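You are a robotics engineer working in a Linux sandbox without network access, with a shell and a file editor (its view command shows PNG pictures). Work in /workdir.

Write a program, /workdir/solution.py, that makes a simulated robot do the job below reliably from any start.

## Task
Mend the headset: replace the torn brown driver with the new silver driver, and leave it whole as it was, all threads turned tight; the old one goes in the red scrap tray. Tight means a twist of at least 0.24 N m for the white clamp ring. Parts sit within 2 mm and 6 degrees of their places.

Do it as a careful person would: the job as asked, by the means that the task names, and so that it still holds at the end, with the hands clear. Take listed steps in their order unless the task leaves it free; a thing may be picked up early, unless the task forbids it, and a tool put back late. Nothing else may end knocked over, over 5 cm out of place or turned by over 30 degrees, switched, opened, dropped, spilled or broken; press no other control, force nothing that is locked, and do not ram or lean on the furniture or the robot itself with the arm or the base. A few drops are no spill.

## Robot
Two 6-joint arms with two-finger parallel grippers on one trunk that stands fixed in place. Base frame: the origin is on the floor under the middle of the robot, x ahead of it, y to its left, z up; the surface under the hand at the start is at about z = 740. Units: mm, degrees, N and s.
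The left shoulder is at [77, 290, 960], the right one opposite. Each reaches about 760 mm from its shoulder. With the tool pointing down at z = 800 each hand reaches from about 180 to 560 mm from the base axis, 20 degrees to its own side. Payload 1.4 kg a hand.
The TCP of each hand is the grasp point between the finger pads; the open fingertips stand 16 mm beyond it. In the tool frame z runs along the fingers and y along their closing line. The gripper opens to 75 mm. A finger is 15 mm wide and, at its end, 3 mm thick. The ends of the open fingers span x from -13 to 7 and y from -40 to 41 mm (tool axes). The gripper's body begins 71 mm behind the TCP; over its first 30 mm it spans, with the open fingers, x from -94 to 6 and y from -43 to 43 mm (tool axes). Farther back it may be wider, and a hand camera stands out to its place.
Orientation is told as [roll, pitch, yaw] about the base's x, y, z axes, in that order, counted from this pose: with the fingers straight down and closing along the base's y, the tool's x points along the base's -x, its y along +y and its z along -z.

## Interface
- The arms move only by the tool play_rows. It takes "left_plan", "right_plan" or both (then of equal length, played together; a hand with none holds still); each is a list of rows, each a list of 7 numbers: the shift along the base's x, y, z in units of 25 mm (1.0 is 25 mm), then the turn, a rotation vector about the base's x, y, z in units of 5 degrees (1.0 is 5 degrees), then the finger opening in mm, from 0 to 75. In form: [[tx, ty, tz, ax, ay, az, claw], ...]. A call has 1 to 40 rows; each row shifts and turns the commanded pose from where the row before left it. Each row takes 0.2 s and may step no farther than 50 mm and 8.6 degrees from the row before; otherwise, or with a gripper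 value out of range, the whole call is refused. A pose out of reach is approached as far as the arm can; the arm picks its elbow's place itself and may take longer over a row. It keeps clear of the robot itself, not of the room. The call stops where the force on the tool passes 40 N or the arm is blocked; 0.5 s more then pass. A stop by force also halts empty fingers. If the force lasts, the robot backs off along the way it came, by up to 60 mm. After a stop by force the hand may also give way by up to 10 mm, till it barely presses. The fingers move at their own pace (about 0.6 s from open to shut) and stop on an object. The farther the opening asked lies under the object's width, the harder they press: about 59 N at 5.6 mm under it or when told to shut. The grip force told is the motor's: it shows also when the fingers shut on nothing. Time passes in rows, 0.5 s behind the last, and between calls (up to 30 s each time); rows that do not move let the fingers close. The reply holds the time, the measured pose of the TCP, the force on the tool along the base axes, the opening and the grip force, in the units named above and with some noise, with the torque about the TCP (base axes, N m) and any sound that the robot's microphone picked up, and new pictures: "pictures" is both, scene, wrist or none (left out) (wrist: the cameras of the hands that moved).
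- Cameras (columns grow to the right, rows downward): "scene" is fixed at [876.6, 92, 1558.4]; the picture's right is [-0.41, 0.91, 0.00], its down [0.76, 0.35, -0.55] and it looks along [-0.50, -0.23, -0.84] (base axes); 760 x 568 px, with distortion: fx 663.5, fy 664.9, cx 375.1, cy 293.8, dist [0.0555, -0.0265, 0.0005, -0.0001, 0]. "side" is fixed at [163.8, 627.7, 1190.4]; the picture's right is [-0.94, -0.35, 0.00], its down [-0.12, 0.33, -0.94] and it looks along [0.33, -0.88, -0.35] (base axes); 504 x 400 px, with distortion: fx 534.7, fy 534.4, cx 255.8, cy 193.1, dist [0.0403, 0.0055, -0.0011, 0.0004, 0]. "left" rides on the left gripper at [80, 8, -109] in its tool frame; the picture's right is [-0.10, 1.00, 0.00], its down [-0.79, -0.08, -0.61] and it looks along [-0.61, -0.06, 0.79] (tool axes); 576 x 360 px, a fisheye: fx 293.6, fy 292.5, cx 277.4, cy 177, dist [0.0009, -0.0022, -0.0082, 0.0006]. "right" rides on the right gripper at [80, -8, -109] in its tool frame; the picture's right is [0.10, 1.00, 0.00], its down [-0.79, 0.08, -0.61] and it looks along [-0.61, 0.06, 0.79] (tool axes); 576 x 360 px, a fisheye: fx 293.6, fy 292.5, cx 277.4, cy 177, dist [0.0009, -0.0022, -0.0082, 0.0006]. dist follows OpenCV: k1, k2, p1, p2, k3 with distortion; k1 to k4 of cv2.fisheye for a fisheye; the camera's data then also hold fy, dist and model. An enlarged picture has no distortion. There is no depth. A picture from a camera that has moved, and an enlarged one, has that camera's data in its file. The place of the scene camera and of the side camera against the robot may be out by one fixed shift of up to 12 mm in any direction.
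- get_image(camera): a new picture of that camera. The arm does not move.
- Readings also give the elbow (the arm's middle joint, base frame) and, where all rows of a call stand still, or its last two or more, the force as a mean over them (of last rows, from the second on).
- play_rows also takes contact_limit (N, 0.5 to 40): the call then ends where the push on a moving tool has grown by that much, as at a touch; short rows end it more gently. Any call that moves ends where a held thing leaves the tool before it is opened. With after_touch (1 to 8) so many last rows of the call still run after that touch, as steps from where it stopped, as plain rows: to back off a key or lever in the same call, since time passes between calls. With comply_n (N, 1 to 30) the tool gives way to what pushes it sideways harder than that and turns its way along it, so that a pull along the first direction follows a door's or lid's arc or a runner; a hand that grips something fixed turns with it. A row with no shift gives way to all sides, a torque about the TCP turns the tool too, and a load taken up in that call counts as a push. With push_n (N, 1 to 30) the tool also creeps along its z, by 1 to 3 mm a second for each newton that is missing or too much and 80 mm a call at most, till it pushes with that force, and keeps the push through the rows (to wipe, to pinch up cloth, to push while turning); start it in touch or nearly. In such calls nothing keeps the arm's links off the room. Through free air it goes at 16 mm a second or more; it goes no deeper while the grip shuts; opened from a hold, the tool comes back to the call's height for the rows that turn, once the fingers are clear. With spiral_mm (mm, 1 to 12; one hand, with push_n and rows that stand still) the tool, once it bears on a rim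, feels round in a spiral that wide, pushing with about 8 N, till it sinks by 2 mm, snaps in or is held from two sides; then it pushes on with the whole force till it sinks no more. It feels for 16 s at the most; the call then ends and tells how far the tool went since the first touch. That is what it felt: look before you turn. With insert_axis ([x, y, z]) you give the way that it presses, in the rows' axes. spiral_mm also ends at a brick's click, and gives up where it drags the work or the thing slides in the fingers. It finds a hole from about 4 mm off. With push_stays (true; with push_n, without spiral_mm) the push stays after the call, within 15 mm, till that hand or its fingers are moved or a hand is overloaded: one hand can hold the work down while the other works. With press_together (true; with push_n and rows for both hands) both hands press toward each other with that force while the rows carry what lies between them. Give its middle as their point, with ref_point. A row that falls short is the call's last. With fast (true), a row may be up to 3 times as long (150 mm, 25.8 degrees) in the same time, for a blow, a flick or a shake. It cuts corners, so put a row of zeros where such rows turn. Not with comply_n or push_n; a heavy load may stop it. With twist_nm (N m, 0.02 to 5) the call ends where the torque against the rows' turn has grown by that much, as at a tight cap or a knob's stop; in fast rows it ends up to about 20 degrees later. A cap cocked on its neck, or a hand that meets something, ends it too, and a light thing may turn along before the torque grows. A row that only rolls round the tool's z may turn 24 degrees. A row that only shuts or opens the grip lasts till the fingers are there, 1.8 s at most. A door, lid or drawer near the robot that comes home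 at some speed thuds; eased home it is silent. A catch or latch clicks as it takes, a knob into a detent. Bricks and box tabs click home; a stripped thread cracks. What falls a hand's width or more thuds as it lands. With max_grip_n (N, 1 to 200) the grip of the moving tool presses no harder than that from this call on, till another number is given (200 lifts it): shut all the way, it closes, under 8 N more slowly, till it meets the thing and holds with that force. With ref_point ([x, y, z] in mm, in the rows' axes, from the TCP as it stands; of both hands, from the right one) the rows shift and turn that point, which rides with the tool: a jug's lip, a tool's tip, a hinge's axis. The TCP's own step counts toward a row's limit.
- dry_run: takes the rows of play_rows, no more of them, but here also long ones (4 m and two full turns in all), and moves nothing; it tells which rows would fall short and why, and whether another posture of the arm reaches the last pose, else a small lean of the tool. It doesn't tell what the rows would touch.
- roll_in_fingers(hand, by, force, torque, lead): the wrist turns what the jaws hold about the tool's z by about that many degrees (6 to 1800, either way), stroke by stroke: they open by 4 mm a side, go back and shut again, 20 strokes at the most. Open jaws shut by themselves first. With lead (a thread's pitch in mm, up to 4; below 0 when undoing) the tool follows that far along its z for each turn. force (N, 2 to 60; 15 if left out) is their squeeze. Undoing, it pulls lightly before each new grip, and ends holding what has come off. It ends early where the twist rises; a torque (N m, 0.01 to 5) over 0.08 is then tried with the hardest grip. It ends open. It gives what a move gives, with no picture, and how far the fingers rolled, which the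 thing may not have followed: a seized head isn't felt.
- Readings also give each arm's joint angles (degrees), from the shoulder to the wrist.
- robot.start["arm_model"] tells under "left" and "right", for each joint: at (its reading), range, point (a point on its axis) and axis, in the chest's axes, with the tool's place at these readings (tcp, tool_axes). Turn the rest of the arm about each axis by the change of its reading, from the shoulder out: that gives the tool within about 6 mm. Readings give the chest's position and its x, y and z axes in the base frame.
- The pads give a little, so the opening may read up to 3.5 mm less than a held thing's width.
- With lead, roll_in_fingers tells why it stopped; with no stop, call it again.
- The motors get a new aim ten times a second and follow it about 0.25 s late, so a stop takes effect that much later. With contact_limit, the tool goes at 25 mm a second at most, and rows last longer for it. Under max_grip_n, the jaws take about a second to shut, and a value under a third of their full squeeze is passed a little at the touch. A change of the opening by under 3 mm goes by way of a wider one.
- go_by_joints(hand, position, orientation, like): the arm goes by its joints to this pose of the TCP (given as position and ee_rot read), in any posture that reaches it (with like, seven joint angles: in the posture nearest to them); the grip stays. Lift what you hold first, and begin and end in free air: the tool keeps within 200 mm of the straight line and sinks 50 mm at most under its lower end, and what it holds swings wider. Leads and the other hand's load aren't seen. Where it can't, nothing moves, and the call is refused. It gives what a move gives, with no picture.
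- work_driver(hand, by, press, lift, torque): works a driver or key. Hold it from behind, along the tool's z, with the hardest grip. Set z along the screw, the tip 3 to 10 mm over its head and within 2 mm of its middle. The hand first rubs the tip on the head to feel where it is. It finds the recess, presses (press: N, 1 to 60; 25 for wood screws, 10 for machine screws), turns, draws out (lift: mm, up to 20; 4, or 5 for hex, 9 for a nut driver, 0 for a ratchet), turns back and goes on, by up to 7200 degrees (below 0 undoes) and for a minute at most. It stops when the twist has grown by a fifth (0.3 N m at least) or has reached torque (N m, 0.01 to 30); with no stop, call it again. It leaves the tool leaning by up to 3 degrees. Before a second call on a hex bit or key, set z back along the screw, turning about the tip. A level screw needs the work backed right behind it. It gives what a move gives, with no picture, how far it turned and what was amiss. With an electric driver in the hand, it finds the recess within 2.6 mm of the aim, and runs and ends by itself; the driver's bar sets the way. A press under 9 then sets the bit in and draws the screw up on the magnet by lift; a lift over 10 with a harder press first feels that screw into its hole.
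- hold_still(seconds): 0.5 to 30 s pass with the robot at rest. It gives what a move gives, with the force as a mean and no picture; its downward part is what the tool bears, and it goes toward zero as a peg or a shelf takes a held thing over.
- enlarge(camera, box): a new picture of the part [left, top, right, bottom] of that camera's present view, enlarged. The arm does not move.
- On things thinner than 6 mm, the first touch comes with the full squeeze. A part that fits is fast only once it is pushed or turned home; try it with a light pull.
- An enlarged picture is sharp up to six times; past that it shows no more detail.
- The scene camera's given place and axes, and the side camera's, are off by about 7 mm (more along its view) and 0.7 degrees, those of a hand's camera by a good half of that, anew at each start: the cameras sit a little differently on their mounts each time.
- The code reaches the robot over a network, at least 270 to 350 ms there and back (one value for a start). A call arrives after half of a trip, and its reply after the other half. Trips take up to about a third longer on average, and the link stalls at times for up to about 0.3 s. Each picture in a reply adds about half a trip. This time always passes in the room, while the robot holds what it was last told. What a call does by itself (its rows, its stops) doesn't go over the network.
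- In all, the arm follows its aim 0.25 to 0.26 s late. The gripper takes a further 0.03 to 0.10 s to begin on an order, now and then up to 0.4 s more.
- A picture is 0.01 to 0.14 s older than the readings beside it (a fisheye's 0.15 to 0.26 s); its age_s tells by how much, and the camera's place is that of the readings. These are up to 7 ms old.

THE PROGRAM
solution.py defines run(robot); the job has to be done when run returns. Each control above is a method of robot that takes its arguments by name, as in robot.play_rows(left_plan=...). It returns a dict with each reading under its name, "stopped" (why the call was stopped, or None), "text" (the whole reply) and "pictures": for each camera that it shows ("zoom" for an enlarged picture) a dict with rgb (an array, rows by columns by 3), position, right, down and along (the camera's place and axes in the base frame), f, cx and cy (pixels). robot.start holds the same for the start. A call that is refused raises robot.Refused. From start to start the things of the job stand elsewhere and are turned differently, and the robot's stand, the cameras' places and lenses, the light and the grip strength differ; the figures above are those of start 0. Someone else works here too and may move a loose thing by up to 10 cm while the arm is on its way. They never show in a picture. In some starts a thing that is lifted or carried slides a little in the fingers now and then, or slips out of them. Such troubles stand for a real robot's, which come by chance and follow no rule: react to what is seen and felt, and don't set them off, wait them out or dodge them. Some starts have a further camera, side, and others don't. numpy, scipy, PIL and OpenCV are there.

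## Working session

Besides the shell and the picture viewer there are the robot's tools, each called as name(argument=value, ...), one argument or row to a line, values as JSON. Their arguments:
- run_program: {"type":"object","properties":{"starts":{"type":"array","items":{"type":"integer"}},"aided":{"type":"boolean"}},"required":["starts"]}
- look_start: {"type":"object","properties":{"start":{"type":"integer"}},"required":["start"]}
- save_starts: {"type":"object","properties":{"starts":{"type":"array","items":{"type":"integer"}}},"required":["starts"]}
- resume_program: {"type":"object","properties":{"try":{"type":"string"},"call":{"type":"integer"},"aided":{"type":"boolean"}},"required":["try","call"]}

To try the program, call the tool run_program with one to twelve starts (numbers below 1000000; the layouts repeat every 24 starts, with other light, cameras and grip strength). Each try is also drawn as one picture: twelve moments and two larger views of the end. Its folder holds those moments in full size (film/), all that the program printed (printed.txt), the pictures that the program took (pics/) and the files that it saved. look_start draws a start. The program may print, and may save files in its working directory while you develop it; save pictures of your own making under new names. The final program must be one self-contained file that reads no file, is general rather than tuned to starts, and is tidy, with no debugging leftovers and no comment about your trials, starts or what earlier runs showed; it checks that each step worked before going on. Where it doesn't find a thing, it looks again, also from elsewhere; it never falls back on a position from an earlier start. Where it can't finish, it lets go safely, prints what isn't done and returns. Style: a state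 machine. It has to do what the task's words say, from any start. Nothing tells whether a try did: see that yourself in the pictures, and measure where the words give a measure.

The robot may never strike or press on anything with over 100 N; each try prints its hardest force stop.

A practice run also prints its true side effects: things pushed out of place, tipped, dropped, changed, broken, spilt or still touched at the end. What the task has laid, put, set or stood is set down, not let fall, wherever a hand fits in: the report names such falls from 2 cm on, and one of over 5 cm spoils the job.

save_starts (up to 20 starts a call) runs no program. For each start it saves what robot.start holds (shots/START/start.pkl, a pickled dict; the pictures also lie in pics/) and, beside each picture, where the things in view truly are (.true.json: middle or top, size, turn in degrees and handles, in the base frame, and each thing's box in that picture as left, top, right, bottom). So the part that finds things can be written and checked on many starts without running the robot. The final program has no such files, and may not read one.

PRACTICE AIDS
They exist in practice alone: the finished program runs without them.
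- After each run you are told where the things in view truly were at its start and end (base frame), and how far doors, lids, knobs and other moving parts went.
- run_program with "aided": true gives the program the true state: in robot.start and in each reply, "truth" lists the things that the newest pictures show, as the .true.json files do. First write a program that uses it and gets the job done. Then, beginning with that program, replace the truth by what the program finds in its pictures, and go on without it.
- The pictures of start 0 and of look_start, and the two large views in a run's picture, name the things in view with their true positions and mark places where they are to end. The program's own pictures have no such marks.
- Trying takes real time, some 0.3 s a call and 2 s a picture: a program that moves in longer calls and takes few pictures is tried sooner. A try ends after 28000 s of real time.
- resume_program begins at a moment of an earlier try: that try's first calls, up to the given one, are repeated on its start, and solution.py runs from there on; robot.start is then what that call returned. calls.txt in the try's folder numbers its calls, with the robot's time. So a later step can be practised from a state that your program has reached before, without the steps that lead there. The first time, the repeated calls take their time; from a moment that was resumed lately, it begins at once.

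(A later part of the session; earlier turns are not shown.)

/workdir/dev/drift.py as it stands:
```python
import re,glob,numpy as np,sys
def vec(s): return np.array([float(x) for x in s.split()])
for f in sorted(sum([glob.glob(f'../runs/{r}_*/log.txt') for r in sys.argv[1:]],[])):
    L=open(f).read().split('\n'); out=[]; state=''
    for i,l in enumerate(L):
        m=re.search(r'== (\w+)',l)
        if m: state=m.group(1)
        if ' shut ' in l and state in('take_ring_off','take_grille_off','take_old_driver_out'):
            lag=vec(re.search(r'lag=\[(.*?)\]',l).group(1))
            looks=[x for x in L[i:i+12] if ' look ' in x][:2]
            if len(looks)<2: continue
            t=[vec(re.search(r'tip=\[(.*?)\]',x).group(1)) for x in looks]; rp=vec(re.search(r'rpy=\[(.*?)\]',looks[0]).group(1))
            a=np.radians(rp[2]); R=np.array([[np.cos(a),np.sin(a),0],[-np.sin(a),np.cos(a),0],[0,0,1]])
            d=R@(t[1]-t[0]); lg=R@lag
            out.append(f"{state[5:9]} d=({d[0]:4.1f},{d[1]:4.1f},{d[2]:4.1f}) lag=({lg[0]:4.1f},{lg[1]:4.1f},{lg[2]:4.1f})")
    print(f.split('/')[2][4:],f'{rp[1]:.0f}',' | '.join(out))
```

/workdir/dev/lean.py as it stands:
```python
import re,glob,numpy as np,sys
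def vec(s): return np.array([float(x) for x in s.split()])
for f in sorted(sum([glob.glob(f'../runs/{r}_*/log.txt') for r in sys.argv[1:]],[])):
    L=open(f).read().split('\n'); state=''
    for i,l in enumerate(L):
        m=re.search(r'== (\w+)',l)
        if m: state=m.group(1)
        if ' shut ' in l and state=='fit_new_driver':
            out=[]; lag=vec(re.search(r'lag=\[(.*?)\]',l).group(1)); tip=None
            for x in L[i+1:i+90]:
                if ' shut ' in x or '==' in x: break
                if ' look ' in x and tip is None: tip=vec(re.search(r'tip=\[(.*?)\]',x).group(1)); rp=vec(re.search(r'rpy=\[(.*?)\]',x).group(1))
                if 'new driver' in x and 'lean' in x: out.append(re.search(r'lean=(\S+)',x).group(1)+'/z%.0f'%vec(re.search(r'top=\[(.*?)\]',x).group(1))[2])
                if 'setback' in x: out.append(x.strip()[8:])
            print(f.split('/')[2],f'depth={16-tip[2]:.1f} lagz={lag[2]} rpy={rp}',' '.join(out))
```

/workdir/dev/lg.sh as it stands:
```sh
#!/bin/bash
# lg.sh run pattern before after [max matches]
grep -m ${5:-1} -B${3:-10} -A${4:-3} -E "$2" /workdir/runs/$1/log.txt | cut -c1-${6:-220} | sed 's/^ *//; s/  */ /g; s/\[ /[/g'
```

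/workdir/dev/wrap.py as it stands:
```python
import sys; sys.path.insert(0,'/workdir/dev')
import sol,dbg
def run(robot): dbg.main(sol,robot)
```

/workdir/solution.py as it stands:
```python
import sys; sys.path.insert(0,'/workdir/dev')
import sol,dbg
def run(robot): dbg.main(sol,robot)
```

run_program(
  starts=[120,121,123,125,127,129,130,132,136,137,138,142],
)

```text
start 120: the program ran to its end; ended at 1349 s after 951 calls; force stops 0; side effects: none; picture: runs/062_start120/film.png
truly, at the start (base frame, mm): new silver driver middle [424.0, -84.0, 760.0], turned -74.0 degrees; copper grille middle [497.0, 95.0, 789.0], turned -90.0 degrees; white clamp ring middle [497.0, 95.0, 787.0], turned -90.0 degrees; grey ear pad middle [497.0, 95.0, 793.0], turned -90.0 degrees; torn brown driver middle [497.0, 95.0, 783.0], turned -90.0 degrees; scrap top [395.0, -215.0, 756.0], turned -90.0 degrees; red scrap tray middle [395.0, -215.0, 763.0], turned -90.0 degrees; one-ear headset middle [437.0, 97.0, 768.0], turned -90.0 degrees; teal work board middle [435.0, 65.0, 756.0], turned -90.0 degrees
truly, at the end (base frame, mm): new silver driver middle [496.0, 95.0, 783.0], turned -85.0 degrees; copper grille middle [496.0, 95.0, 789.0], turned -95.0 degrees; white clamp ring middle [496.0, 94.0, 786.0], turned -25.0 degrees; grey ear pad middle [496.0, 94.0, 793.0], turned -82.0 degrees; torn brown driver middle [395.0, -216.0, 764.0], turned -134.0 degrees; scrap top [395.0, -215.0, 756.0], turned -90.0 degrees; red scrap tray middle [395.0, -215.0, 763.0], turned -90.0 degrees; one-ear headset middle [437.0, 98.0, 768.0], turned -91.0 degrees; teal work board middle [435.0, 65.0, 756.0], turned -90.0 degrees
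get bearings
loosen pad
take pad off
unscrew ring
take ring off
take grille off
take old driver out
scrap old driver
check tray
fit new driver
  setback: the fingers do not get round the new driver
recover
fit new driver
fit grille
set ring on
  setback: the clamp ring no longer lies where it did
recover
set ring on
tighten ring
fit pad
The headset is mended.

start 121: the program ran to its end; ended at 1309 s after 972 calls; force stops 0; side effects: none; picture: runs/062_start121/film.png
truly, at the start (base frame, mm): new silver driver middle [484.0, -186.0, 760.0], turned 64.0 degrees; copper grille middle [497.0, 95.0, 789.0], turned -90.0 degrees; white clamp ring middle [497.0, 95.0, 787.0], turned -90.0 degrees; grey ear pad middle [497.0, 95.0, 793.0], turned -90.0 degrees; torn brown driver middle [497.0, 95.0, 783.0], turned -90.0 degrees; scrap top [395.0, -215.0, 756.0], turned -90.0 degrees; red scrap tray middle [395.0, -215.0, 763.0], turned -90.0 degrees; teal work board middle [435.0, 65.0, 756.0], turned -90.0 degrees; one-ear headset middle [437.0, 98.0, 768.0], turned -90.0 degrees
truly, at the end (base frame, mm): new silver driver middle [496.0, 95.0, 783.0], turned 86.0 degrees; copper grille middle [495.0, 95.0, 789.0], turned -96.0 degrees; white clamp ring middle [496.0, 95.0, 786.0], turned -56.0 degrees; grey ear pad middle [496.0, 95.0, 793.0], turned -94.0 degrees; torn brown driver middle [396.0, -216.0, 764.0], turned -132.0 degrees; scrap top [395.0, -215.0, 756.0], turned -90.0 degrees; red scrap tray middle [395.0, -215.0, 763.0], turned -90.0 degrees; one-ear headset middle [436.0, 98.0, 768.0], turned -91.0 degrees; teal work board middle [435.0, 65.0, 756.0], turned -90.0 degrees
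get bearings
loosen pad
take pad off
unscrew ring
take ring off
take grille off
take old driver out
scrap old driver
check tray
fit new driver
fit grille
set ring on
tighten ring
fit pad
The headset is mended.

start 123: the program ran to its end; ended at 1195 s after 876 calls; force stops 0; side effects: none; picture: runs/062_start123/film.png
truly, at the start (base frame, mm): new silver driver middle [506.0, 17.0, 760.0], turned 38.0 degrees; copper grille middle [547.0, 195.0, 789.0], turned -90.0 degrees; white clamp ring middle [547.0, 195.0, 787.0], turned -90.0 degrees; grey ear pad middle [547.0, 195.0, 793.0], turned -90.0 degrees; torn brown driver middle [547.0, 195.0, 783.0], turned -90.0 degrees; scrap top [445.0, -115.0, 756.0], turned -90.0 degrees; red scrap tray middle [445.0, -115.0, 763.0], turned -90.0 degrees; one-ear headset middle [487.0, 198.0, 768.0], turned -90.0 degrees; teal work board middle [485.0, 165.0, 756.0], turned -90.0 degrees
truly, at the end (base frame, mm): new silver driver middle [548.0, 194.0, 783.0], turned 54.0 degrees; copper grille middle [548.0, 193.0, 789.0], turned -98.0 degrees; white clamp ring middle [548.0, 194.0, 786.0], turned -58.0 degrees; grey ear pad middle [548.0, 194.0, 793.0], turned -91.0 degrees; torn brown driver middle [447.0, -117.0, 764.0], turned -138.0 degrees; scrap top [445.0, -115.0, 756.0], turned -90.0 degrees; red scrap tray middle [445.0, -115.0, 763.0], turned -90.0 degrees; one-ear headset middle [488.0, 198.0, 768.0], turned -92.0 degrees; teal work board middle [485.0, 165.0, 756.0], turned -90.0 degrees
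get bearings
loosen pad
take pad off
unscrew ring
take ring off
take grille off
take old driver out
scrap old driver
check tray
fit new driver
fit grille
set ring on
tighten ring
fit pad
The headset is mended.

start 125: the program ran to its end; ended at 1234 s after 899 calls; force stops 0; side effects: none; picture: runs/062_start125/film.png
truly, at the start (base frame, mm): new silver driver middle [582.0, 148.0, 760.0], turned 102.0 degrees; copper grille middle [497.0, 145.0, 789.0], turned -90.0 degrees; white clamp ring middle [497.0, 145.0, 787.0], turned -90.0 degrees; grey ear pad middle [497.0, 145.0, 793.0], turned -90.0 degrees; torn brown driver middle [497.0, 145.0, 783.0], turned -90.0 degrees; scrap top [395.0, -165.0, 756.0], turned -90.0 degrees; red scrap tray middle [395.0, -165.0, 763.0], turned -90.0 degrees; one-ear headset middle [437.0, 148.0, 768.0], turned -90.0 degrees; teal work board middle [435.0, 115.0, 756.0], turned -90.0 degrees
truly, at the end (base frame, mm): new silver driver middle [495.0, 146.0, 783.0], turned 117.0 degrees; copper grille middle [494.0, 146.0, 789.0], turned -93.0 degrees; white clamp ring middle [495.0, 145.0, 786.0], turned -65.0 degrees; grey ear pad middle [495.0, 145.0, 793.0], turned -91.0 degrees; torn brown driver middle [397.0, -166.0, 764.0], turned -145.0 degrees; scrap top [395.0, -165.0, 756.0], turned -90.0 degrees; red scrap tray middle [395.0, -165.0, 763.0], turned -90.0 degrees; one-ear headset middle [435.0, 148.0, 768.0], turned -91.0 degrees; teal work board middle [435.0, 115.0, 756.0], turned -90.0 degrees
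get bearings
loosen pad
take pad off
unscrew ring
take ring off
take grille off
take old driver out
scrap old driver
check tray
fit new driver
fit grille
set ring on
tighten ring
fit pad
The headset is mended.

start 127: the program ran to its end; ended at 1286 s after 922 calls; force stops 0; side effects: none; picture: runs/062_start127/film.png
truly, at the start (base frame, mm): new silver driver middle [525.0, 12.0, 760.0], turned -110.0 degrees; copper grille middle [497.0, 195.0, 789.0], turned -90.0 degrees; white clamp ring middle [497.0, 195.0, 787.0], turned -90.0 degrees; grey ear pad middle [497.0, 195.0, 793.0], turned -90.0 degrees; torn brown driver middle [497.0, 195.0, 783.0], turned -90.0 degrees; scrap top [422.0, -57.0, 756.0], turned -179.0 degrees; one-ear headset middle [437.0, 197.0, 768.0], turned -90.0 degrees; red scrap tray middle [422.0, -57.0, 763.0], turned -179.0 degrees; teal work board middle [435.0, 165.0, 756.0], turned -90.0 degrees
truly, at the end (base frame, mm): new silver driver middle [496.0, 194.0, 783.0], turned -107.0 degrees; copper grille middle [496.0, 195.0, 789.0], turned -94.0 degrees; white clamp ring middle [497.0, 194.0, 786.0], turned -56.0 degrees; grey ear pad middle [497.0, 194.0, 793.0], turned -89.0 degrees; torn brown driver middle [424.0, -57.0, 764.0], turned -137.0 degrees; scrap top [422.0, -57.0, 756.0], turned -179.0 degrees; red scrap tray middle [422.0, -57.0, 763.0], turned -179.0 degrees; one-ear headset middle [437.0, 198.0, 768.0], turned -91.0 degrees; teal work board middle [435.0, 165.0, 756.0], turned -90.0 degrees
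get bearings
loosen pad
take pad off
unscrew ring
take ring off
take grille off
take old driver out
scrap old driver
check tray
fit new driver
fit grille
set ring on
tighten ring
fit pad
The headset is mended.

start 129: the program ran to its end; ended at 1424 s after 1030 calls; force stops 0; side effects: none; picture: runs/062_start129/film.png
truly, at the start (base frame, mm): new silver driver middle [617.0, -34.0, 760.0], turned 136.0 degrees; copper grille middle [547.0, 195.0, 789.0], turned -90.0 degrees; white clamp ring middle [547.0, 195.0, 787.0], turned -90.0 degrees; grey ear pad middle [547.0, 195.0, 793.0], turned -90.0 degrees; torn brown driver middle [547.0, 195.0, 783.0], turned -90.0 degrees; scrap top [470.0, -50.0, 756.0], turned 36.0 degrees; red scrap tray middle [470.0, -50.0, 763.0], turned 36.0 degrees; one-ear headset middle [487.0, 197.0, 768.0], turned -90.0 degrees; teal work board middle [485.0, 165.0, 756.0], turned -90.0 degrees
truly, at the end (base frame, mm): new silver driver middle [546.0, 195.0, 783.0], turned 160.0 degrees; copper grille middle [546.0, 195.0, 789.0], turned -59.0 degrees; white clamp ring middle [546.0, 195.0, 786.0], turned -47.0 degrees; grey ear pad middle [546.0, 195.0, 793.0], turned -87.0 degrees; torn brown driver middle [470.0, -51.0, 764.0], turned -129.0 degrees; scrap top [470.0, -50.0, 756.0], turned 36.0 degrees; red scrap tray middle [470.0, -50.0, 763.0], turned 36.0 degrees; one-ear headset middle [487.0, 198.0, 768.0], turned -91.0 degrees; teal work board middle [485.0, 165.0, 756.0], turned -90.0 degrees
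get bearings
loosen pad
take pad off
unscrew ring
take ring off
take grille off
take old driver out
scrap old driver
check tray
fit new driver
fit grille
  setback: the grille no longer lies where it did
recover
fit grille
set ring on
tighten ring
fit pad
The headset is mended.

start 130: the program ran to its end; ended at 1240 s after 907 calls; force stops 0; side effects: none; picture: runs/062_start130/film.png
truly, at the start (base frame, mm): new silver driver middle [492.0, -159.0, 760.0], turned -33.0 degrees; copper grille middle [497.0, 145.0, 789.0], turned -90.0 degrees; white clamp ring middle [497.0, 145.0, 787.0], turned -90.0 degrees; grey ear pad middle [497.0, 145.0, 793.0], turned -90.0 degrees; torn brown driver middle [497.0, 145.0, 783.0], turned -90.0 degrees; scrap top [395.0, -165.0, 756.0], turned -90.0 degrees; red scrap tray middle [395.0, -165.0, 763.0], turned -90.0 degrees; teal work board middle [435.0, 115.0, 756.0], turned -90.0 degrees; one-ear headset middle [437.0, 147.0, 768.0], turned -90.0 degrees
truly, at the end (base frame, mm): new silver driver middle [497.0, 144.0, 783.0], turned 3.0 degrees; copper grille middle [496.0, 145.0, 789.0], turned -102.0 degrees; white clamp ring middle [497.0, 144.0, 786.0], turned -59.0 degrees; grey ear pad middle [497.0, 144.0, 793.0], turned -87.0 degrees; torn brown driver middle [397.0, -166.0, 764.0], turned -147.0 degrees; scrap top [395.0, -165.0, 756.0], turned -90.0 degrees; red scrap tray middle [395.0, -165.0, 763.0], turned -90.0 degrees; one-ear headset middle [438.0, 148.0, 768.0], turned -91.0 degrees; teal work board middle [435.0, 115.0, 756.0], turned -90.0 degrees
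get bearings
loosen pad
take pad off
unscrew ring
take ring off
take grille off
take old driver out
scrap old driver
check tray
fit new driver
fit grille
set ring on
tighten ring
fit pad
The headset is mended.

start 132: the program ran to its end; ended at 1374 s after 1049 calls; force stops 0; side effects: none; picture: runs/062_start132/film.png
truly, at the start (base frame, mm): new silver driver middle [532.0, -95.0, 760.0], turned 175.0 degrees; copper grille middle [547.0, 145.0, 789.0], turned -90.0 degrees; white clamp ring middle [547.0, 145.0, 787.0], turned -90.0 degrees; grey ear pad middle [547.0, 145.0, 793.0], turned -90.0 degrees; torn brown driver middle [547.0, 145.0, 783.0], turned -90.0 degrees; scrap top [445.0, -165.0, 756.0], turned -90.0 degrees; red scrap tray middle [445.0, -165.0, 763.0], turned -90.0 degrees; teal work board middle [485.0, 115.0, 756.0], turned -90.0 degrees; one-ear headset middle [487.0, 148.0, 768.0], turned -90.0 degrees
truly, at the end (base frame, mm): new silver driver middle [548.0, 143.0, 783.0], turned -148.0 degrees; copper grille middle [548.0, 143.0, 789.0], turned -95.0 degrees; white clamp ring middle [549.0, 143.0, 786.0], turned -6.0 degrees; grey ear pad middle [549.0, 143.0, 793.0], turned -94.0 degrees; torn brown driver middle [445.0, -166.0, 764.0], turned -135.0 degrees; scrap top [445.0, -165.0, 756.0], turned -90.0 degrees; red scrap tray middle [445.0, -165.0, 763.0], turned -90.0 degrees; one-ear headset middle [489.0, 148.0, 768.0], turned -92.0 degrees; teal work board middle [485.0, 115.0, 756.0], turned -90.0 degrees
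get bearings
loosen pad
take pad off
unscrew ring
take ring off
take grille off
take old driver out
scrap old driver
check tray
fit new driver
fit grille
set ring on
tighten ring
fit pad
The headset is mended.

start 136: the program ran to its end; ended at 1680 s after 1194 calls; force stops 0; side effects: none; picture: runs/062_start136/film.png
truly, at the start (base frame, mm): new silver driver middle [636.0, -190.0, 760.0], turned 117.0 degrees; copper grille middle [547.0, 95.0, 789.0], turned -90.0 degrees; white clamp ring middle [547.0, 95.0, 787.0], turned -90.0 degrees; grey ear pad middle [547.0, 95.0, 793.0], turned -90.0 degrees; torn brown driver middle [547.0, 95.0, 783.0], turned -90.0 degrees; scrap top [472.0, -158.0, 756.0], turned 10.0 degrees; red scrap tray middle [472.0, -158.0, 763.0], turned 10.0 degrees; teal work board middle [485.0, 65.0, 756.0], turned -90.0 degrees; one-ear headset middle [487.0, 98.0, 768.0], turned -90.0 degrees
truly, at the end (base frame, mm): new silver driver middle [549.0, 93.0, 783.0], turned 175.0 degrees; copper grille middle [548.0, 92.0, 789.0], turned -97.0 degrees; white clamp ring middle [549.0, 93.0, 786.0], turned -84.0 degrees; grey ear pad middle [549.0, 93.0, 793.0], turned -92.0 degrees; torn brown driver middle [472.0, -159.0, 764.0], turned -132.0 degrees; scrap top [472.0, -158.0, 756.0], turned 10.0 degrees; red scrap tray middle [472.0, -158.0, 763.0], turned 10.0 degrees; one-ear headset middle [489.0, 97.0, 768.0], turned -92.0 degrees; teal work board middle [485.0, 65.0, 756.0], turned -90.0 degrees
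get bearings
loosen pad
take pad off
unscrew ring
take ring off
take grille off
take old driver out
scrap old driver
check tray
fit new driver
fit grille
set ring on
tighten ring
fit pad
The headset is mended.

start 137: the program ran to its end; ended at 1367 s after 995 calls; force stops 0; side effects: none; picture: runs/062_start137/film.png
truly, at the start (base frame, mm): new silver driver middle [403.0, -109.0, 760.0], turned -160.0 degrees; copper grille middle [447.0, 95.0, 789.0], turned -90.0 degrees; white clamp ring middle [447.0, 95.0, 787.0], turned -90.0 degrees; grey ear pad middle [447.0, 95.0, 793.0], turned -90.0 degrees; torn brown driver middle [447.0, 95.0, 783.0], turned -90.0 degrees; scrap top [345.0, -215.0, 756.0], turned -90.0 degrees; red scrap tray middle [345.0, -215.0, 763.0], turned -90.0 degrees; one-ear headset middle [387.0, 98.0, 768.0], turned -90.0 degrees; teal work board middle [385.0, 65.0, 756.0], turned -90.0 degrees
truly, at the end (base frame, mm): new silver driver middle [446.0, 95.0, 783.0], turned -112.0 degrees; copper grille middle [445.0, 95.0, 789.0], turned -94.0 degrees; white clamp ring middle [446.0, 95.0, 786.0], turned -41.0 degrees; grey ear pad middle [446.0, 95.0, 793.0], turned -78.0 degrees; torn brown driver middle [345.0, -216.0, 764.0], turned -132.0 degrees; scrap top [345.0, -215.0, 756.0], turned -90.0 degrees; red scrap tray middle [345.0, -215.0, 763.0], turned -90.0 degrees; one-ear headset middle [386.0, 98.0, 768.0], turned -91.0 degrees; teal work board middle [385.0, 65.0, 756.0], turned -90.0 degrees
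get bearings
loosen pad
take pad off
unscrew ring
take ring off
take grille off
take old driver out
scrap old driver
  setback: the torn driver no longer lies where it did
recover
scrap old driver
check tray
fit new driver
fit grille
set ring on
tighten ring
fit pad
  setback: the ear pad does not sit level in the fingers
recover
fit pad
The headset is mended.

start 138: the program ran to its end; ended at 1505 s after 1116 calls; force stops 0; side effects: none; picture: runs/062_start138/film.png
truly, at the start (base frame, mm): new silver driver middle [500.0, -106.0, 760.0], turned -35.0 degrees; copper grille middle [547.0, 95.0, 789.0], turned -90.0 degrees; white clamp ring middle [547.0, 95.0, 787.0], turned -90.0 degrees; grey ear pad middle [547.0, 95.0, 793.0], turned -90.0 degrees; torn brown driver middle [547.0, 95.0, 783.0], turned -90.0 degrees; scrap top [445.0, -215.0, 756.0], turned -90.0 degrees; red scrap tray middle [445.0, -215.0, 763.0], turned -90.0 degrees; teal work board middle [485.0, 65.0, 756.0], turned -90.0 degrees; one-ear headset middle [487.0, 97.0, 768.0], turned -90.0 degrees
truly, at the end (base frame, mm): new silver driver middle [548.0, 93.0, 783.0], turned 9.0 degrees; copper grille middle [548.0, 93.0, 789.0], turned -95.0 degrees; white clamp ring middle [548.0, 93.0, 786.0], turned -23.0 degrees; grey ear pad middle [548.0, 93.0, 793.0], turned -92.0 degrees; torn brown driver middle [446.0, -216.0, 764.0], turned -129.0 degrees; scrap top [445.0, -215.0, 756.0], turned -90.0 degrees; red scrap tray middle [445.0, -215.0, 763.0], turned -90.0 degrees; one-ear headset middle [488.0, 98.0, 768.0], turned -92.0 degrees; teal work board middle [485.0, 65.0, 756.0], turned -90.0 degrees
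get bearings
loosen pad
take pad off
unscrew ring
take ring off
take grille off
take old driver out
scrap old driver
check tray
fit new driver
fit grille
set ring on
tighten ring
fit pad
The headset is mended.

start 142: the program ran to its end; ended at 1854 s after 1386 calls; force stops 0; side effects: none; picture: runs/062_start142/film.png
truly, at the start (base frame, mm): new silver driver middle [626.0, -185.0, 760.0], turned 85.0 degrees; copper grille middle [547.0, 95.0, 789.0], turned -90.0 degrees; white clamp ring middle [547.0, 95.0, 787.0], turned -90.0 degrees; grey ear pad middle [547.0, 95.0, 793.0], turned -90.0 degrees; torn brown driver middle [547.0, 95.0, 783.0], turned -90.0 degrees; scrap top [445.0, -215.0, 756.0], turned -90.0 degrees; red scrap tray middle [445.0, -215.0, 763.0], turned -90.0 degrees; one-ear headset middle [487.0, 98.0, 768.0], turned -90.0 degrees; teal work board middle [485.0, 65.0, 756.0], turned -90.0 degrees
truly, at the end (base frame, mm): new silver driver middle [549.0, 93.0, 783.0], turned 101.0 degrees; copper grille middle [548.0, 94.0, 789.0], turned -104.0 degrees; white clamp ring middle [549.0, 93.0, 786.0], turned -40.0 degrees; grey ear pad middle [549.0, 93.0, 793.0], turned -94.0 degrees; torn brown driver middle [446.0, -216.0, 764.0], turned -131.0 degrees; scrap top [445.0, -215.0, 756.0], turned -90.0 degrees; red scrap tray middle [445.0, -215.0, 763.0], turned -90.0 degrees; one-ear headset middle [489.0, 97.0, 768.0], turned -92.0 degrees; teal work board middle [485.0, 65.0, 756.0], turned -90.0 degrees
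get bearings
loosen pad
take pad off
unscrew ring
take ring off
take grille off
take old driver out
scrap old driver
check tray
fit new driver
fit grille
set ring on
tighten ring
fit pad
  setback: the ear pad no longer lies where it did
recover
fit pad
The headset is mended.
```

```bash
cd /workdir/dev; cp sol.py ../solution.py; cp sol.py sol_062.py; python3 drift.py 062; python3 lean.py 062; ./lg.sh 062_start137 'does not sit level' 22 30 1 170; echo; ./lg.sh 062_start120 'do not get round' 22 2 1 170
```

```text
start120 -12 ring d=(-0.4,-0.1, 4.8) lag=(-0.4, 0.5, 2.6) | gril d=(-0.0,-0.1, 7.2) lag=( 0.6,-0.8, 2.5) | old_ d=( 0.6,-0.3, 5.6) lag=(-0.1,-1.8, 3.7)
start121 -12 ring d=( 0.6,-0.1, 5.6) lag=( 2.8,-0.3, 0.4) | gril d=(-0.2,-0.3, 3.4) lag=( 3.3, 2.3, 0.6) | old_ d=( 4.0, 0.1, 4.4) lag=( 2.3, 2.4,-0.4)
start123 -12 ring d=( 0.3,-0.0, 3.3) lag=( 2.2,-1.0, 1.4) | gril d=( 0.7, 0.2, 5.0) lag=( 1.6,-1.5,-0.3) | old_ d=( 1.2, 0.1, 4.6) lag=( 1.0,-1.7,-0.6)
start125 -12 ring d=( 1.1,-0.3, 5.2) lag=(-0.0, 1.8, 1.5) | gril d=( 0.2,-0.0, 4.6) lag=(-1.8, 1.2, 3.0) | old_ d=(-0.0, 0.1, 4.7) lag=( 0.2,-0.7, 2.5)
start127 -12 ring d=(-2.0, 0.0, 4.1) lag=( 1.5, 0.5, 2.2) | gril d=(-0.2,-0.0, 4.1) lag=( 0.8,-1.2, 2.5) | old_ d=( 0.1, 0.2, 4.2) lag=( 2.2, 0.3, 2.5)
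start129 -12 ring d=(-1.4,-0.1, 5.3) lag=( 1.3, 2.0, 1.0) | gril d=(-0.5,-0.1, 4.4) lag=( 0.8, 1.7, 1.5) | old_ d=(-1.3, 0.0, 4.7) lag=( 1.7,-0.3, 1.8)
start130 -12 ring d=(-1.1,-0.1, 5.6) lag=( 0.8, 0.3, 3.4) | gril d=(-1.0,-0.1, 3.8) lag=( 0.8, 0.3, 1.7) | old_ d=(-2.7,-0.0, 3.3) lag=( 0.2,-0.9, 3.5)
start132 -14 ring d=(-1.5,-0.3, 7.3) lag=( 1.4, 2.0, 0.3) | gril d=(-0.4,-0.1, 3.8) lag=( 2.2,-0.6, 2.5) | old_ d=(-2.1,-0.1, 3.6) lag=( 1.0, 0.3, 2.2)
start136 -22 ring d=( 0.1,-0.1, 4.1) lag=( 1.1, 2.1, 5.4) | gril d=( 0.9, 0.0, 4.5) lag=( 1.0, 0.7, 4.0) | old_ d=( 2.7,-0.0, 5.4) lag=( 4.6, 0.7, 5.2)
start137 -12 ring d=( 0.5, 0.1, 3.7) lag=( 1.9,-0.1, 2.0) | gril d=(-0.8,-0.3, 4.6) lag=( 1.5, 0.3, 1.7) | old_ d=(-0.6, 0.1, 4.9) lag=( 1.8,-1.4, 2.0)
start138 -18 ring d=(-1.9,-0.0, 3.3) lag=( 0.8,-0.5, 1.5) | gril d=(-0.2,-0.6, 3.9) lag=( 0.3, 2.2, 1.1) | old_ d=(-2.3, 0.2, 4.7) lag=( 1.4, 1.1, 2.8)
start142 -21 ring d=(-2.0, 0.0, 5.0) lag=( 2.1,-0.7, 1.6) | gril d=(-0.4, 0.0, 3.8) lag=( 0.4, 0.4, 0.1) | old_ d=(-1.3,-0.5, 8.2) lag=( 3.7, 1.2, 4.2)
062_start120 depth=2.8 lagz=4.8 rpy=[  0.1 -15.9 -16.5] 0.9/z15 1.4/z67 0.8/z50 0.7/z38 0.2/z39
062_start121 depth=6.3 lagz=2.9 rpy=[  0.  -12.2  45.7] 0.4/z14 1.6/z16 1.5/z16 0.2/z16
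062_start121 depth=4.5 lagz=0.2 rpy=[  0.2 -12.  -53.3] 0.4/z15 0.9/z62 0.1/z47 0.1/z39 0.1/z39
062_start123 depth=4.7 lagz=0.1 rpy=[  0.2 -13.9 -32.6] 0.8/z16 3.4/z58 0.6/z49 0.6/z40 0.0/z39
062_start125 depth=4.2 lagz=3.4 rpy=[  0.4 -20.8 -36.2] 0.2/z15 1.3/z66 1.8/z50 3.5/z40 2.8/z63 2.8/z48 2.6/z39 0.1/z39
062_start127 depth=4.5 lagz=2.7 rpy=[  0.1 -20.1 -22.4] 0.8/z15 1.2/z66 1.3/z50 0.8/z41 1.0/z65 0.7/z50 0.6/z40 0.3/z39
062_start129 depth=11.7 lagz=-3.1 rpy=[  0.5 -32.5  44.8] 0.7/z15 1.0/z16 1.0/z16 0.1/z16
062_start129 depth=3.7 lagz=0.3 rpy=[  0.3 -11.9 -42. ] 0.3/z15 1.1/z62 0.7/z48 0.6/z38 0.1/z39
062_start130 depth=6.3 lagz=2.5 rpy=[  0.3 -12.   17.1] 0.5/z15 1.4/z16 1.4/z16 0.2/z16
062_start130 depth=3.0 lagz=1.2 rpy=[ -0.3 -12.3 -42.6] 0.3/z16 0.7/z61 0.2/z51 0.1/z38 0.1/z39
062_start132 depth=4.6 lagz=1.6 rpy=[ -0.5 -12.9  22.9] 1.2/z16 1.0/z16 1.0/z16 0.2/z16
062_start132 depth=5.0 lagz=0.5 rpy=[  0.7 -13.3 -46.8] 0.2/z16 2.2/z67 1.2/z49 1.4/z40 0.1/z39
062_start136 depth=6.1 lagz=2.6 rpy=[  0.1 -28.1   0.5] 0.1/z16 0.5/z16 0.2/z17 0.3/z17
062_start136 depth=4.0 lagz=3.5 rpy=[ -0.3 -23.5 -51.7] 0.1/z16 1.2/z69 1.3/z48 0.4/z41 0.7/z69 1.1/z50 1.4/z40 0.4/z39
062_start137 depth=6.7 lagz=2.0 rpy=[  0.1 -12.2  19.1] 0.1/z15 0.4/z16 0.4/z16 0.1/z16
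062_start137 depth=3.8 lagz=1.8 rpy=[  0.4 -12.5 -43.3] 0.2/z15 0.9/z63 1.4/z50 1.3/z39 0.3/z39
062_start138 depth=8.2 lagz=1.3 rpy=[  0.3 -12.4  13.9] 0.4/z16 0.1/z16 0.2/z16 0.1/z16
062_start138 depth=5.3 lagz=2.3 rpy=[  0.2 -18.2 -49.4] 0.2/z15 0.7/z66 0.7/z48 0.7/z41 0.5/z66 0.4/z50 0.2/z40 0.2/z39
062_start142 depth=8.1 lagz=-8.2 rpy=[ -0.1 -23.9  41.3] 0.4/z16 0.0/z16 0.1/z16 0.1/z16
062_start142 depth=4.3 lagz=1.9 rpy=[  0.3 -19.9 -48.9] 0.4/z15 1.2/z68 0.6/z50 0.6/z39 0.3/z39
[840] descend () {'stall': 6} ok=True steps=6 tip-goal=[-0.3 0.8 -1.5]
[842] shut 40 w=52.6 moved=[0.2 -0.3 -0.1] lag=[1.1 -3.8 1.4]
[860] stroke -1 angle=125 twists=[0.09, 0.11, 0.07, 0.06, 0.08, 0.08, 0.1, 0.15, 0.18, 0.21, 0.28, 0.49, 0.63]
[863] look l tip=[67.1 26.3 66.6] rpy=[0.1 -12.2 -28.7] jump=[6.6 -0.1 2.1] n=[275] w=74.9
cup [61.2 30.2 0.1]
fit clamp ring: guess=[61.2 30.2 43. ] top=[61.6 29.9 42.5] at_h=[61.3 30.2 43. ] lean=0.1 q=0.84
fit pad
== fit_pad at call 864, t=None, real 14:07:45
[867] look l tip=[-55.1 148.7 57.3] rpy=[0.6 -12. -26.1] jump=[1.7 0.8 1.1] n=[418] w=35.7
fit ear pad: guess=[-76.3 115.8 31.5] top=[-76. 116.9 31.2] at_h=[-76.1 117.1 31.5] lean=0.6 q=1.00
fit ear pad: guess=[-76.1 117.1 31.5] top=[-75.9 116.8 31.2] at_h=[-76.1 117. 31.5] lean=0.6 q=1.00
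[873] descend () {'above': 20} ok=True steps=3 tip-goal=[0.5 0.4 20.6]
[874] look l tip=[-57.7 151.1 41.2] rpy=[-0.1 -12.3 -25.7] jump=[0.3 0. 0.2] n=[398] w=35.7
fit ear pad: guess=[-76.1 117. 31.5] top=[-76. 116.9 31.3] at_h=[-76.1 117. 31.5] lean=0.6 q=1.00
[876] descend () {'above': 14.5} ok=True steps=1 tip-goal=[1.1 0.1 15.6]
[881] descend () {'stall': 3} ok=True steps=5 tip-goal=[0.1 -0. 0.2]
[883] shut 25 w=16.6 moved=[-0.4 0.1 -0.2] lag=[2.2 -0.6 -0.7]
[884] look l tip=[-58.5 151.1 20.6] rpy=[-0.2 -12.2 -25.6] jump=[0.2 0.1 0.1] n=[394] w=16.6
fit ear pad: guess=[-76.1 117. 31.5] top=[-74.5 117.1 31.8] at_h=[-74.3 116.9 31.5] lean=0.5 q=0.96
[899] look l tip=[80.6 64.5 76.3] rpy=[-0.4 -11.7 -28.1] jump=[-0.6 0.9 -1. ] n=[272] w=15.6
cup None
fit ear pad: guess=[63.4 31. 87.3] top=[61.9 30.1 77.2] at_h=[55.1 38.9 87.3] lean=13.2@-158 q=0.59
setback: the ear pad does not sit level in the fingers
recover
== recover at call 901, t=None, real 14:08:26
[913] look l tip=[-43.2 288. 64.2] rpy=[-0. -12. 3.] jump=[1.5 -1.9 1. ] n=[235] w=15.5
[917] descend () {'above': 9} ok=True steps=3 tip-goal=[0.5 0.2 10.3]
[918] look l tip=[-45.8 291.3 50.6] rpy=[0.1 -12.1 3. ] jump=[0.1 -0.1 0. ] n=[235] w=15.5
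[924] descend () {'stall': 4} ok=True steps=6 tip-goal=[2.3 0.7 0.4]
fit pad
== fit_pad at call 930, t=1288.9, real 14:08:51
[933] look l tip=[-40.6 293.1 57. ] rpy=[0.1 -11.8 3.4] jump=[-0.6 1.8 0.3] n=[241] w=36.4
fit ear pad: guess=[-41.9 252.7 31.5] top=[-38.3 251.5 31.7] at_h=[-38.1 251.5 31.5] lean=0.2 q=0.97
fit ear pad: guess=[-38.1 251.5 31.5] top=[-38.2 251.6 31.7] at_h=[-38.1 251.5 31.5] lean=0.2 q=0.97
[940] descend () {'above': 20} ok=True steps=3 tip-goal=[0.7 0.2 20.1]
[941] look l tip=[-37.6 289.5 40.7] rpy=[0. -12.1 3.1] jump=[0.3 -0.3 0.1] n=[239] w=36.4
fit ear pad: guess=[-38.1 251.5 31.5] top=[-38.2 251.5 31.6] at_h=[-38.2 251.5 31.5] lean=0.1 q=0.97
[943] descend () {'above': 14.5} ok=True steps=1 tip-goal=[-0.2 -0.7 16. ]
[948] descend () {'stall': 3} ok=True steps=5 tip-goal=[-0.4 0.2 0.2]
[950] shut 25 w=16.6 moved=[-0.8 -0.3 -1. ] lag=[1. 0.3 -1.2]
[951] look l tip=[-39.9 288.7 19.4] rpy=[0. -12. 3.1] jump=[0.1 -0.3 -0.4] n=[225] w=16.6
fit ear pad: guess=[-38.2 251.5 31.5] top=[-37.9 251.2 31.4] at_h=[-38.1 251.2 31.5] lean=0.1 q=0.97
[965] look l tip=[80.4 64.1 72.6] rpy=[0.5 -11.5 -27.9] jump=[-0.6 1.3 -1. ] n=[271] w=16.6
cup None
fit ear pad: guess=[62.7 30.9 84.4] top=[63. 30.6 83.9] at_h=[62.6 30.9 84.4] lean=0.6 q=0.90
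[969] descend () {'above': 15} ok=True steps=2 tip-goal=[1.5 0.2 16.3]
[970] look l tip=[80.6 63.8 61.5] rpy=[0.5 -11.5 -28. ] jump=[0.1 0.3 -0.3] n=[258] w=16.6
cup None
fit ear pad: guess=[63. 30.6 73.3] top=[63.2 30.3 72.9] at_h=[62.9 30.7 73.3] lean=0.6 q=0.89
[973] descend () {'above': 10} ok=True steps=1 tip-goal=[0.6 0.8 10.3]
[974] look l tip=[79.5 63.9 56.1] rpy=[0.5 -11.4 -28. ] jump=[0. -0.1 0.2] n=[272] w=16.6
[983] HEARD 'snap'
[983] descend () {'stall': 5} ok=True steps=9 tip-goal=[-0. -0. 0.3]

[413] look r tip=[-34. -277.8 44.7] rpy=[0. -13.1 14. ] jump=[3.9 3.4 1.9] n=[274] w=38.6
[419] descend () {'above': 9} ok=True steps=4 tip-goal=[-0.5 -0.4 9. ]
[420] look r tip=[-39.5 -280.8 20.3] rpy=[-0. -11.3 14.2] jump=[0.1 -0.1 0.4] n=[228] w=38.6
[424] descend () {'stall': 4} ok=True steps=4 tip-goal=[0.6 -0.1 0.6]
check tray
== check_tray at call 427, t=619.3, real 13:52:48
[431] look r tip=[-35.2 -279.6 69.7] rpy=[0.1 -12.6 14.1] jump=[-0.2 -0.4 -0. ] n=[314] w=74.5
fit new driver
== fit_new_driver at call 431, t=624.9, real 13:53:08
[433] look r tip=[-134.2 -338.6 211.5] rpy=[-0.9 -11.7 37.2] jump=[3. -1.4 -0.5] n=[312, 312] w=74.5
fit new driver: guess=[-12.5 -150. 16. ] top=[-13.4 -150.5 18.9] at_h=[-11.5 -148.1 16. ] lean=0.3 q=0.75
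[437] look l tip=[-7.8 -149.5 49.1] rpy=[-0.2 -16.6 -45.6] jump=[1.7 1.8 -1.7] n=[285] w=54.5
fit new driver: guess=[-11.5 -148.1 16. ] top=[-11. -148.5 16.5] at_h=[-10.7 -148.8 16. ] lean=1.0 q=0.94
fit new driver: guess=[-10.7 -148.8 16. ] top=[-10.9 -148.4 16.6] at_h=[-10.6 -148.8 16. ] lean=1.2 q=0.97
[442] descend () {'above': 12.6} ok=True steps=3 tip-goal=[0.9 0.6 12.8]
[444] look l tip=[-9.7 -148.8 23.2] rpy=[-0.2 -16.2 -45.7] jump=[0.2 0.4 -0.2] n=[264] w=54.5
[444] relook x2
fit new driver: guess=[-10.6 -148.8 16. ] top=[-10.7 -149.1 15.8] at_h=[-10.8 -148.9 16. ] lean=0.1 q=0.99
[447] descend () {'above': 7.1} ok=True steps=2 tip-goal=[-1.2 2.2 5.4]
[453] descend () {'stall': 3} ok=True steps=6 tip-goal=[-0.2 -0. -3.3]
[460] descend () {'above': 7.1} ok=True steps=3 tip-goal=[-0.8 0.2 7.8]
[464] descend () {'stall': 3} ok=False steps=4 tip-goal=[1.6 -2.2 5.4]
setback: the fingers do not get round the new driver
recover
== recover at call 465, t=671.6, real 13:55:35
```

```bash
cd /workdir; cp dev/wrap.py solution.py
```

```text
(no output)
```

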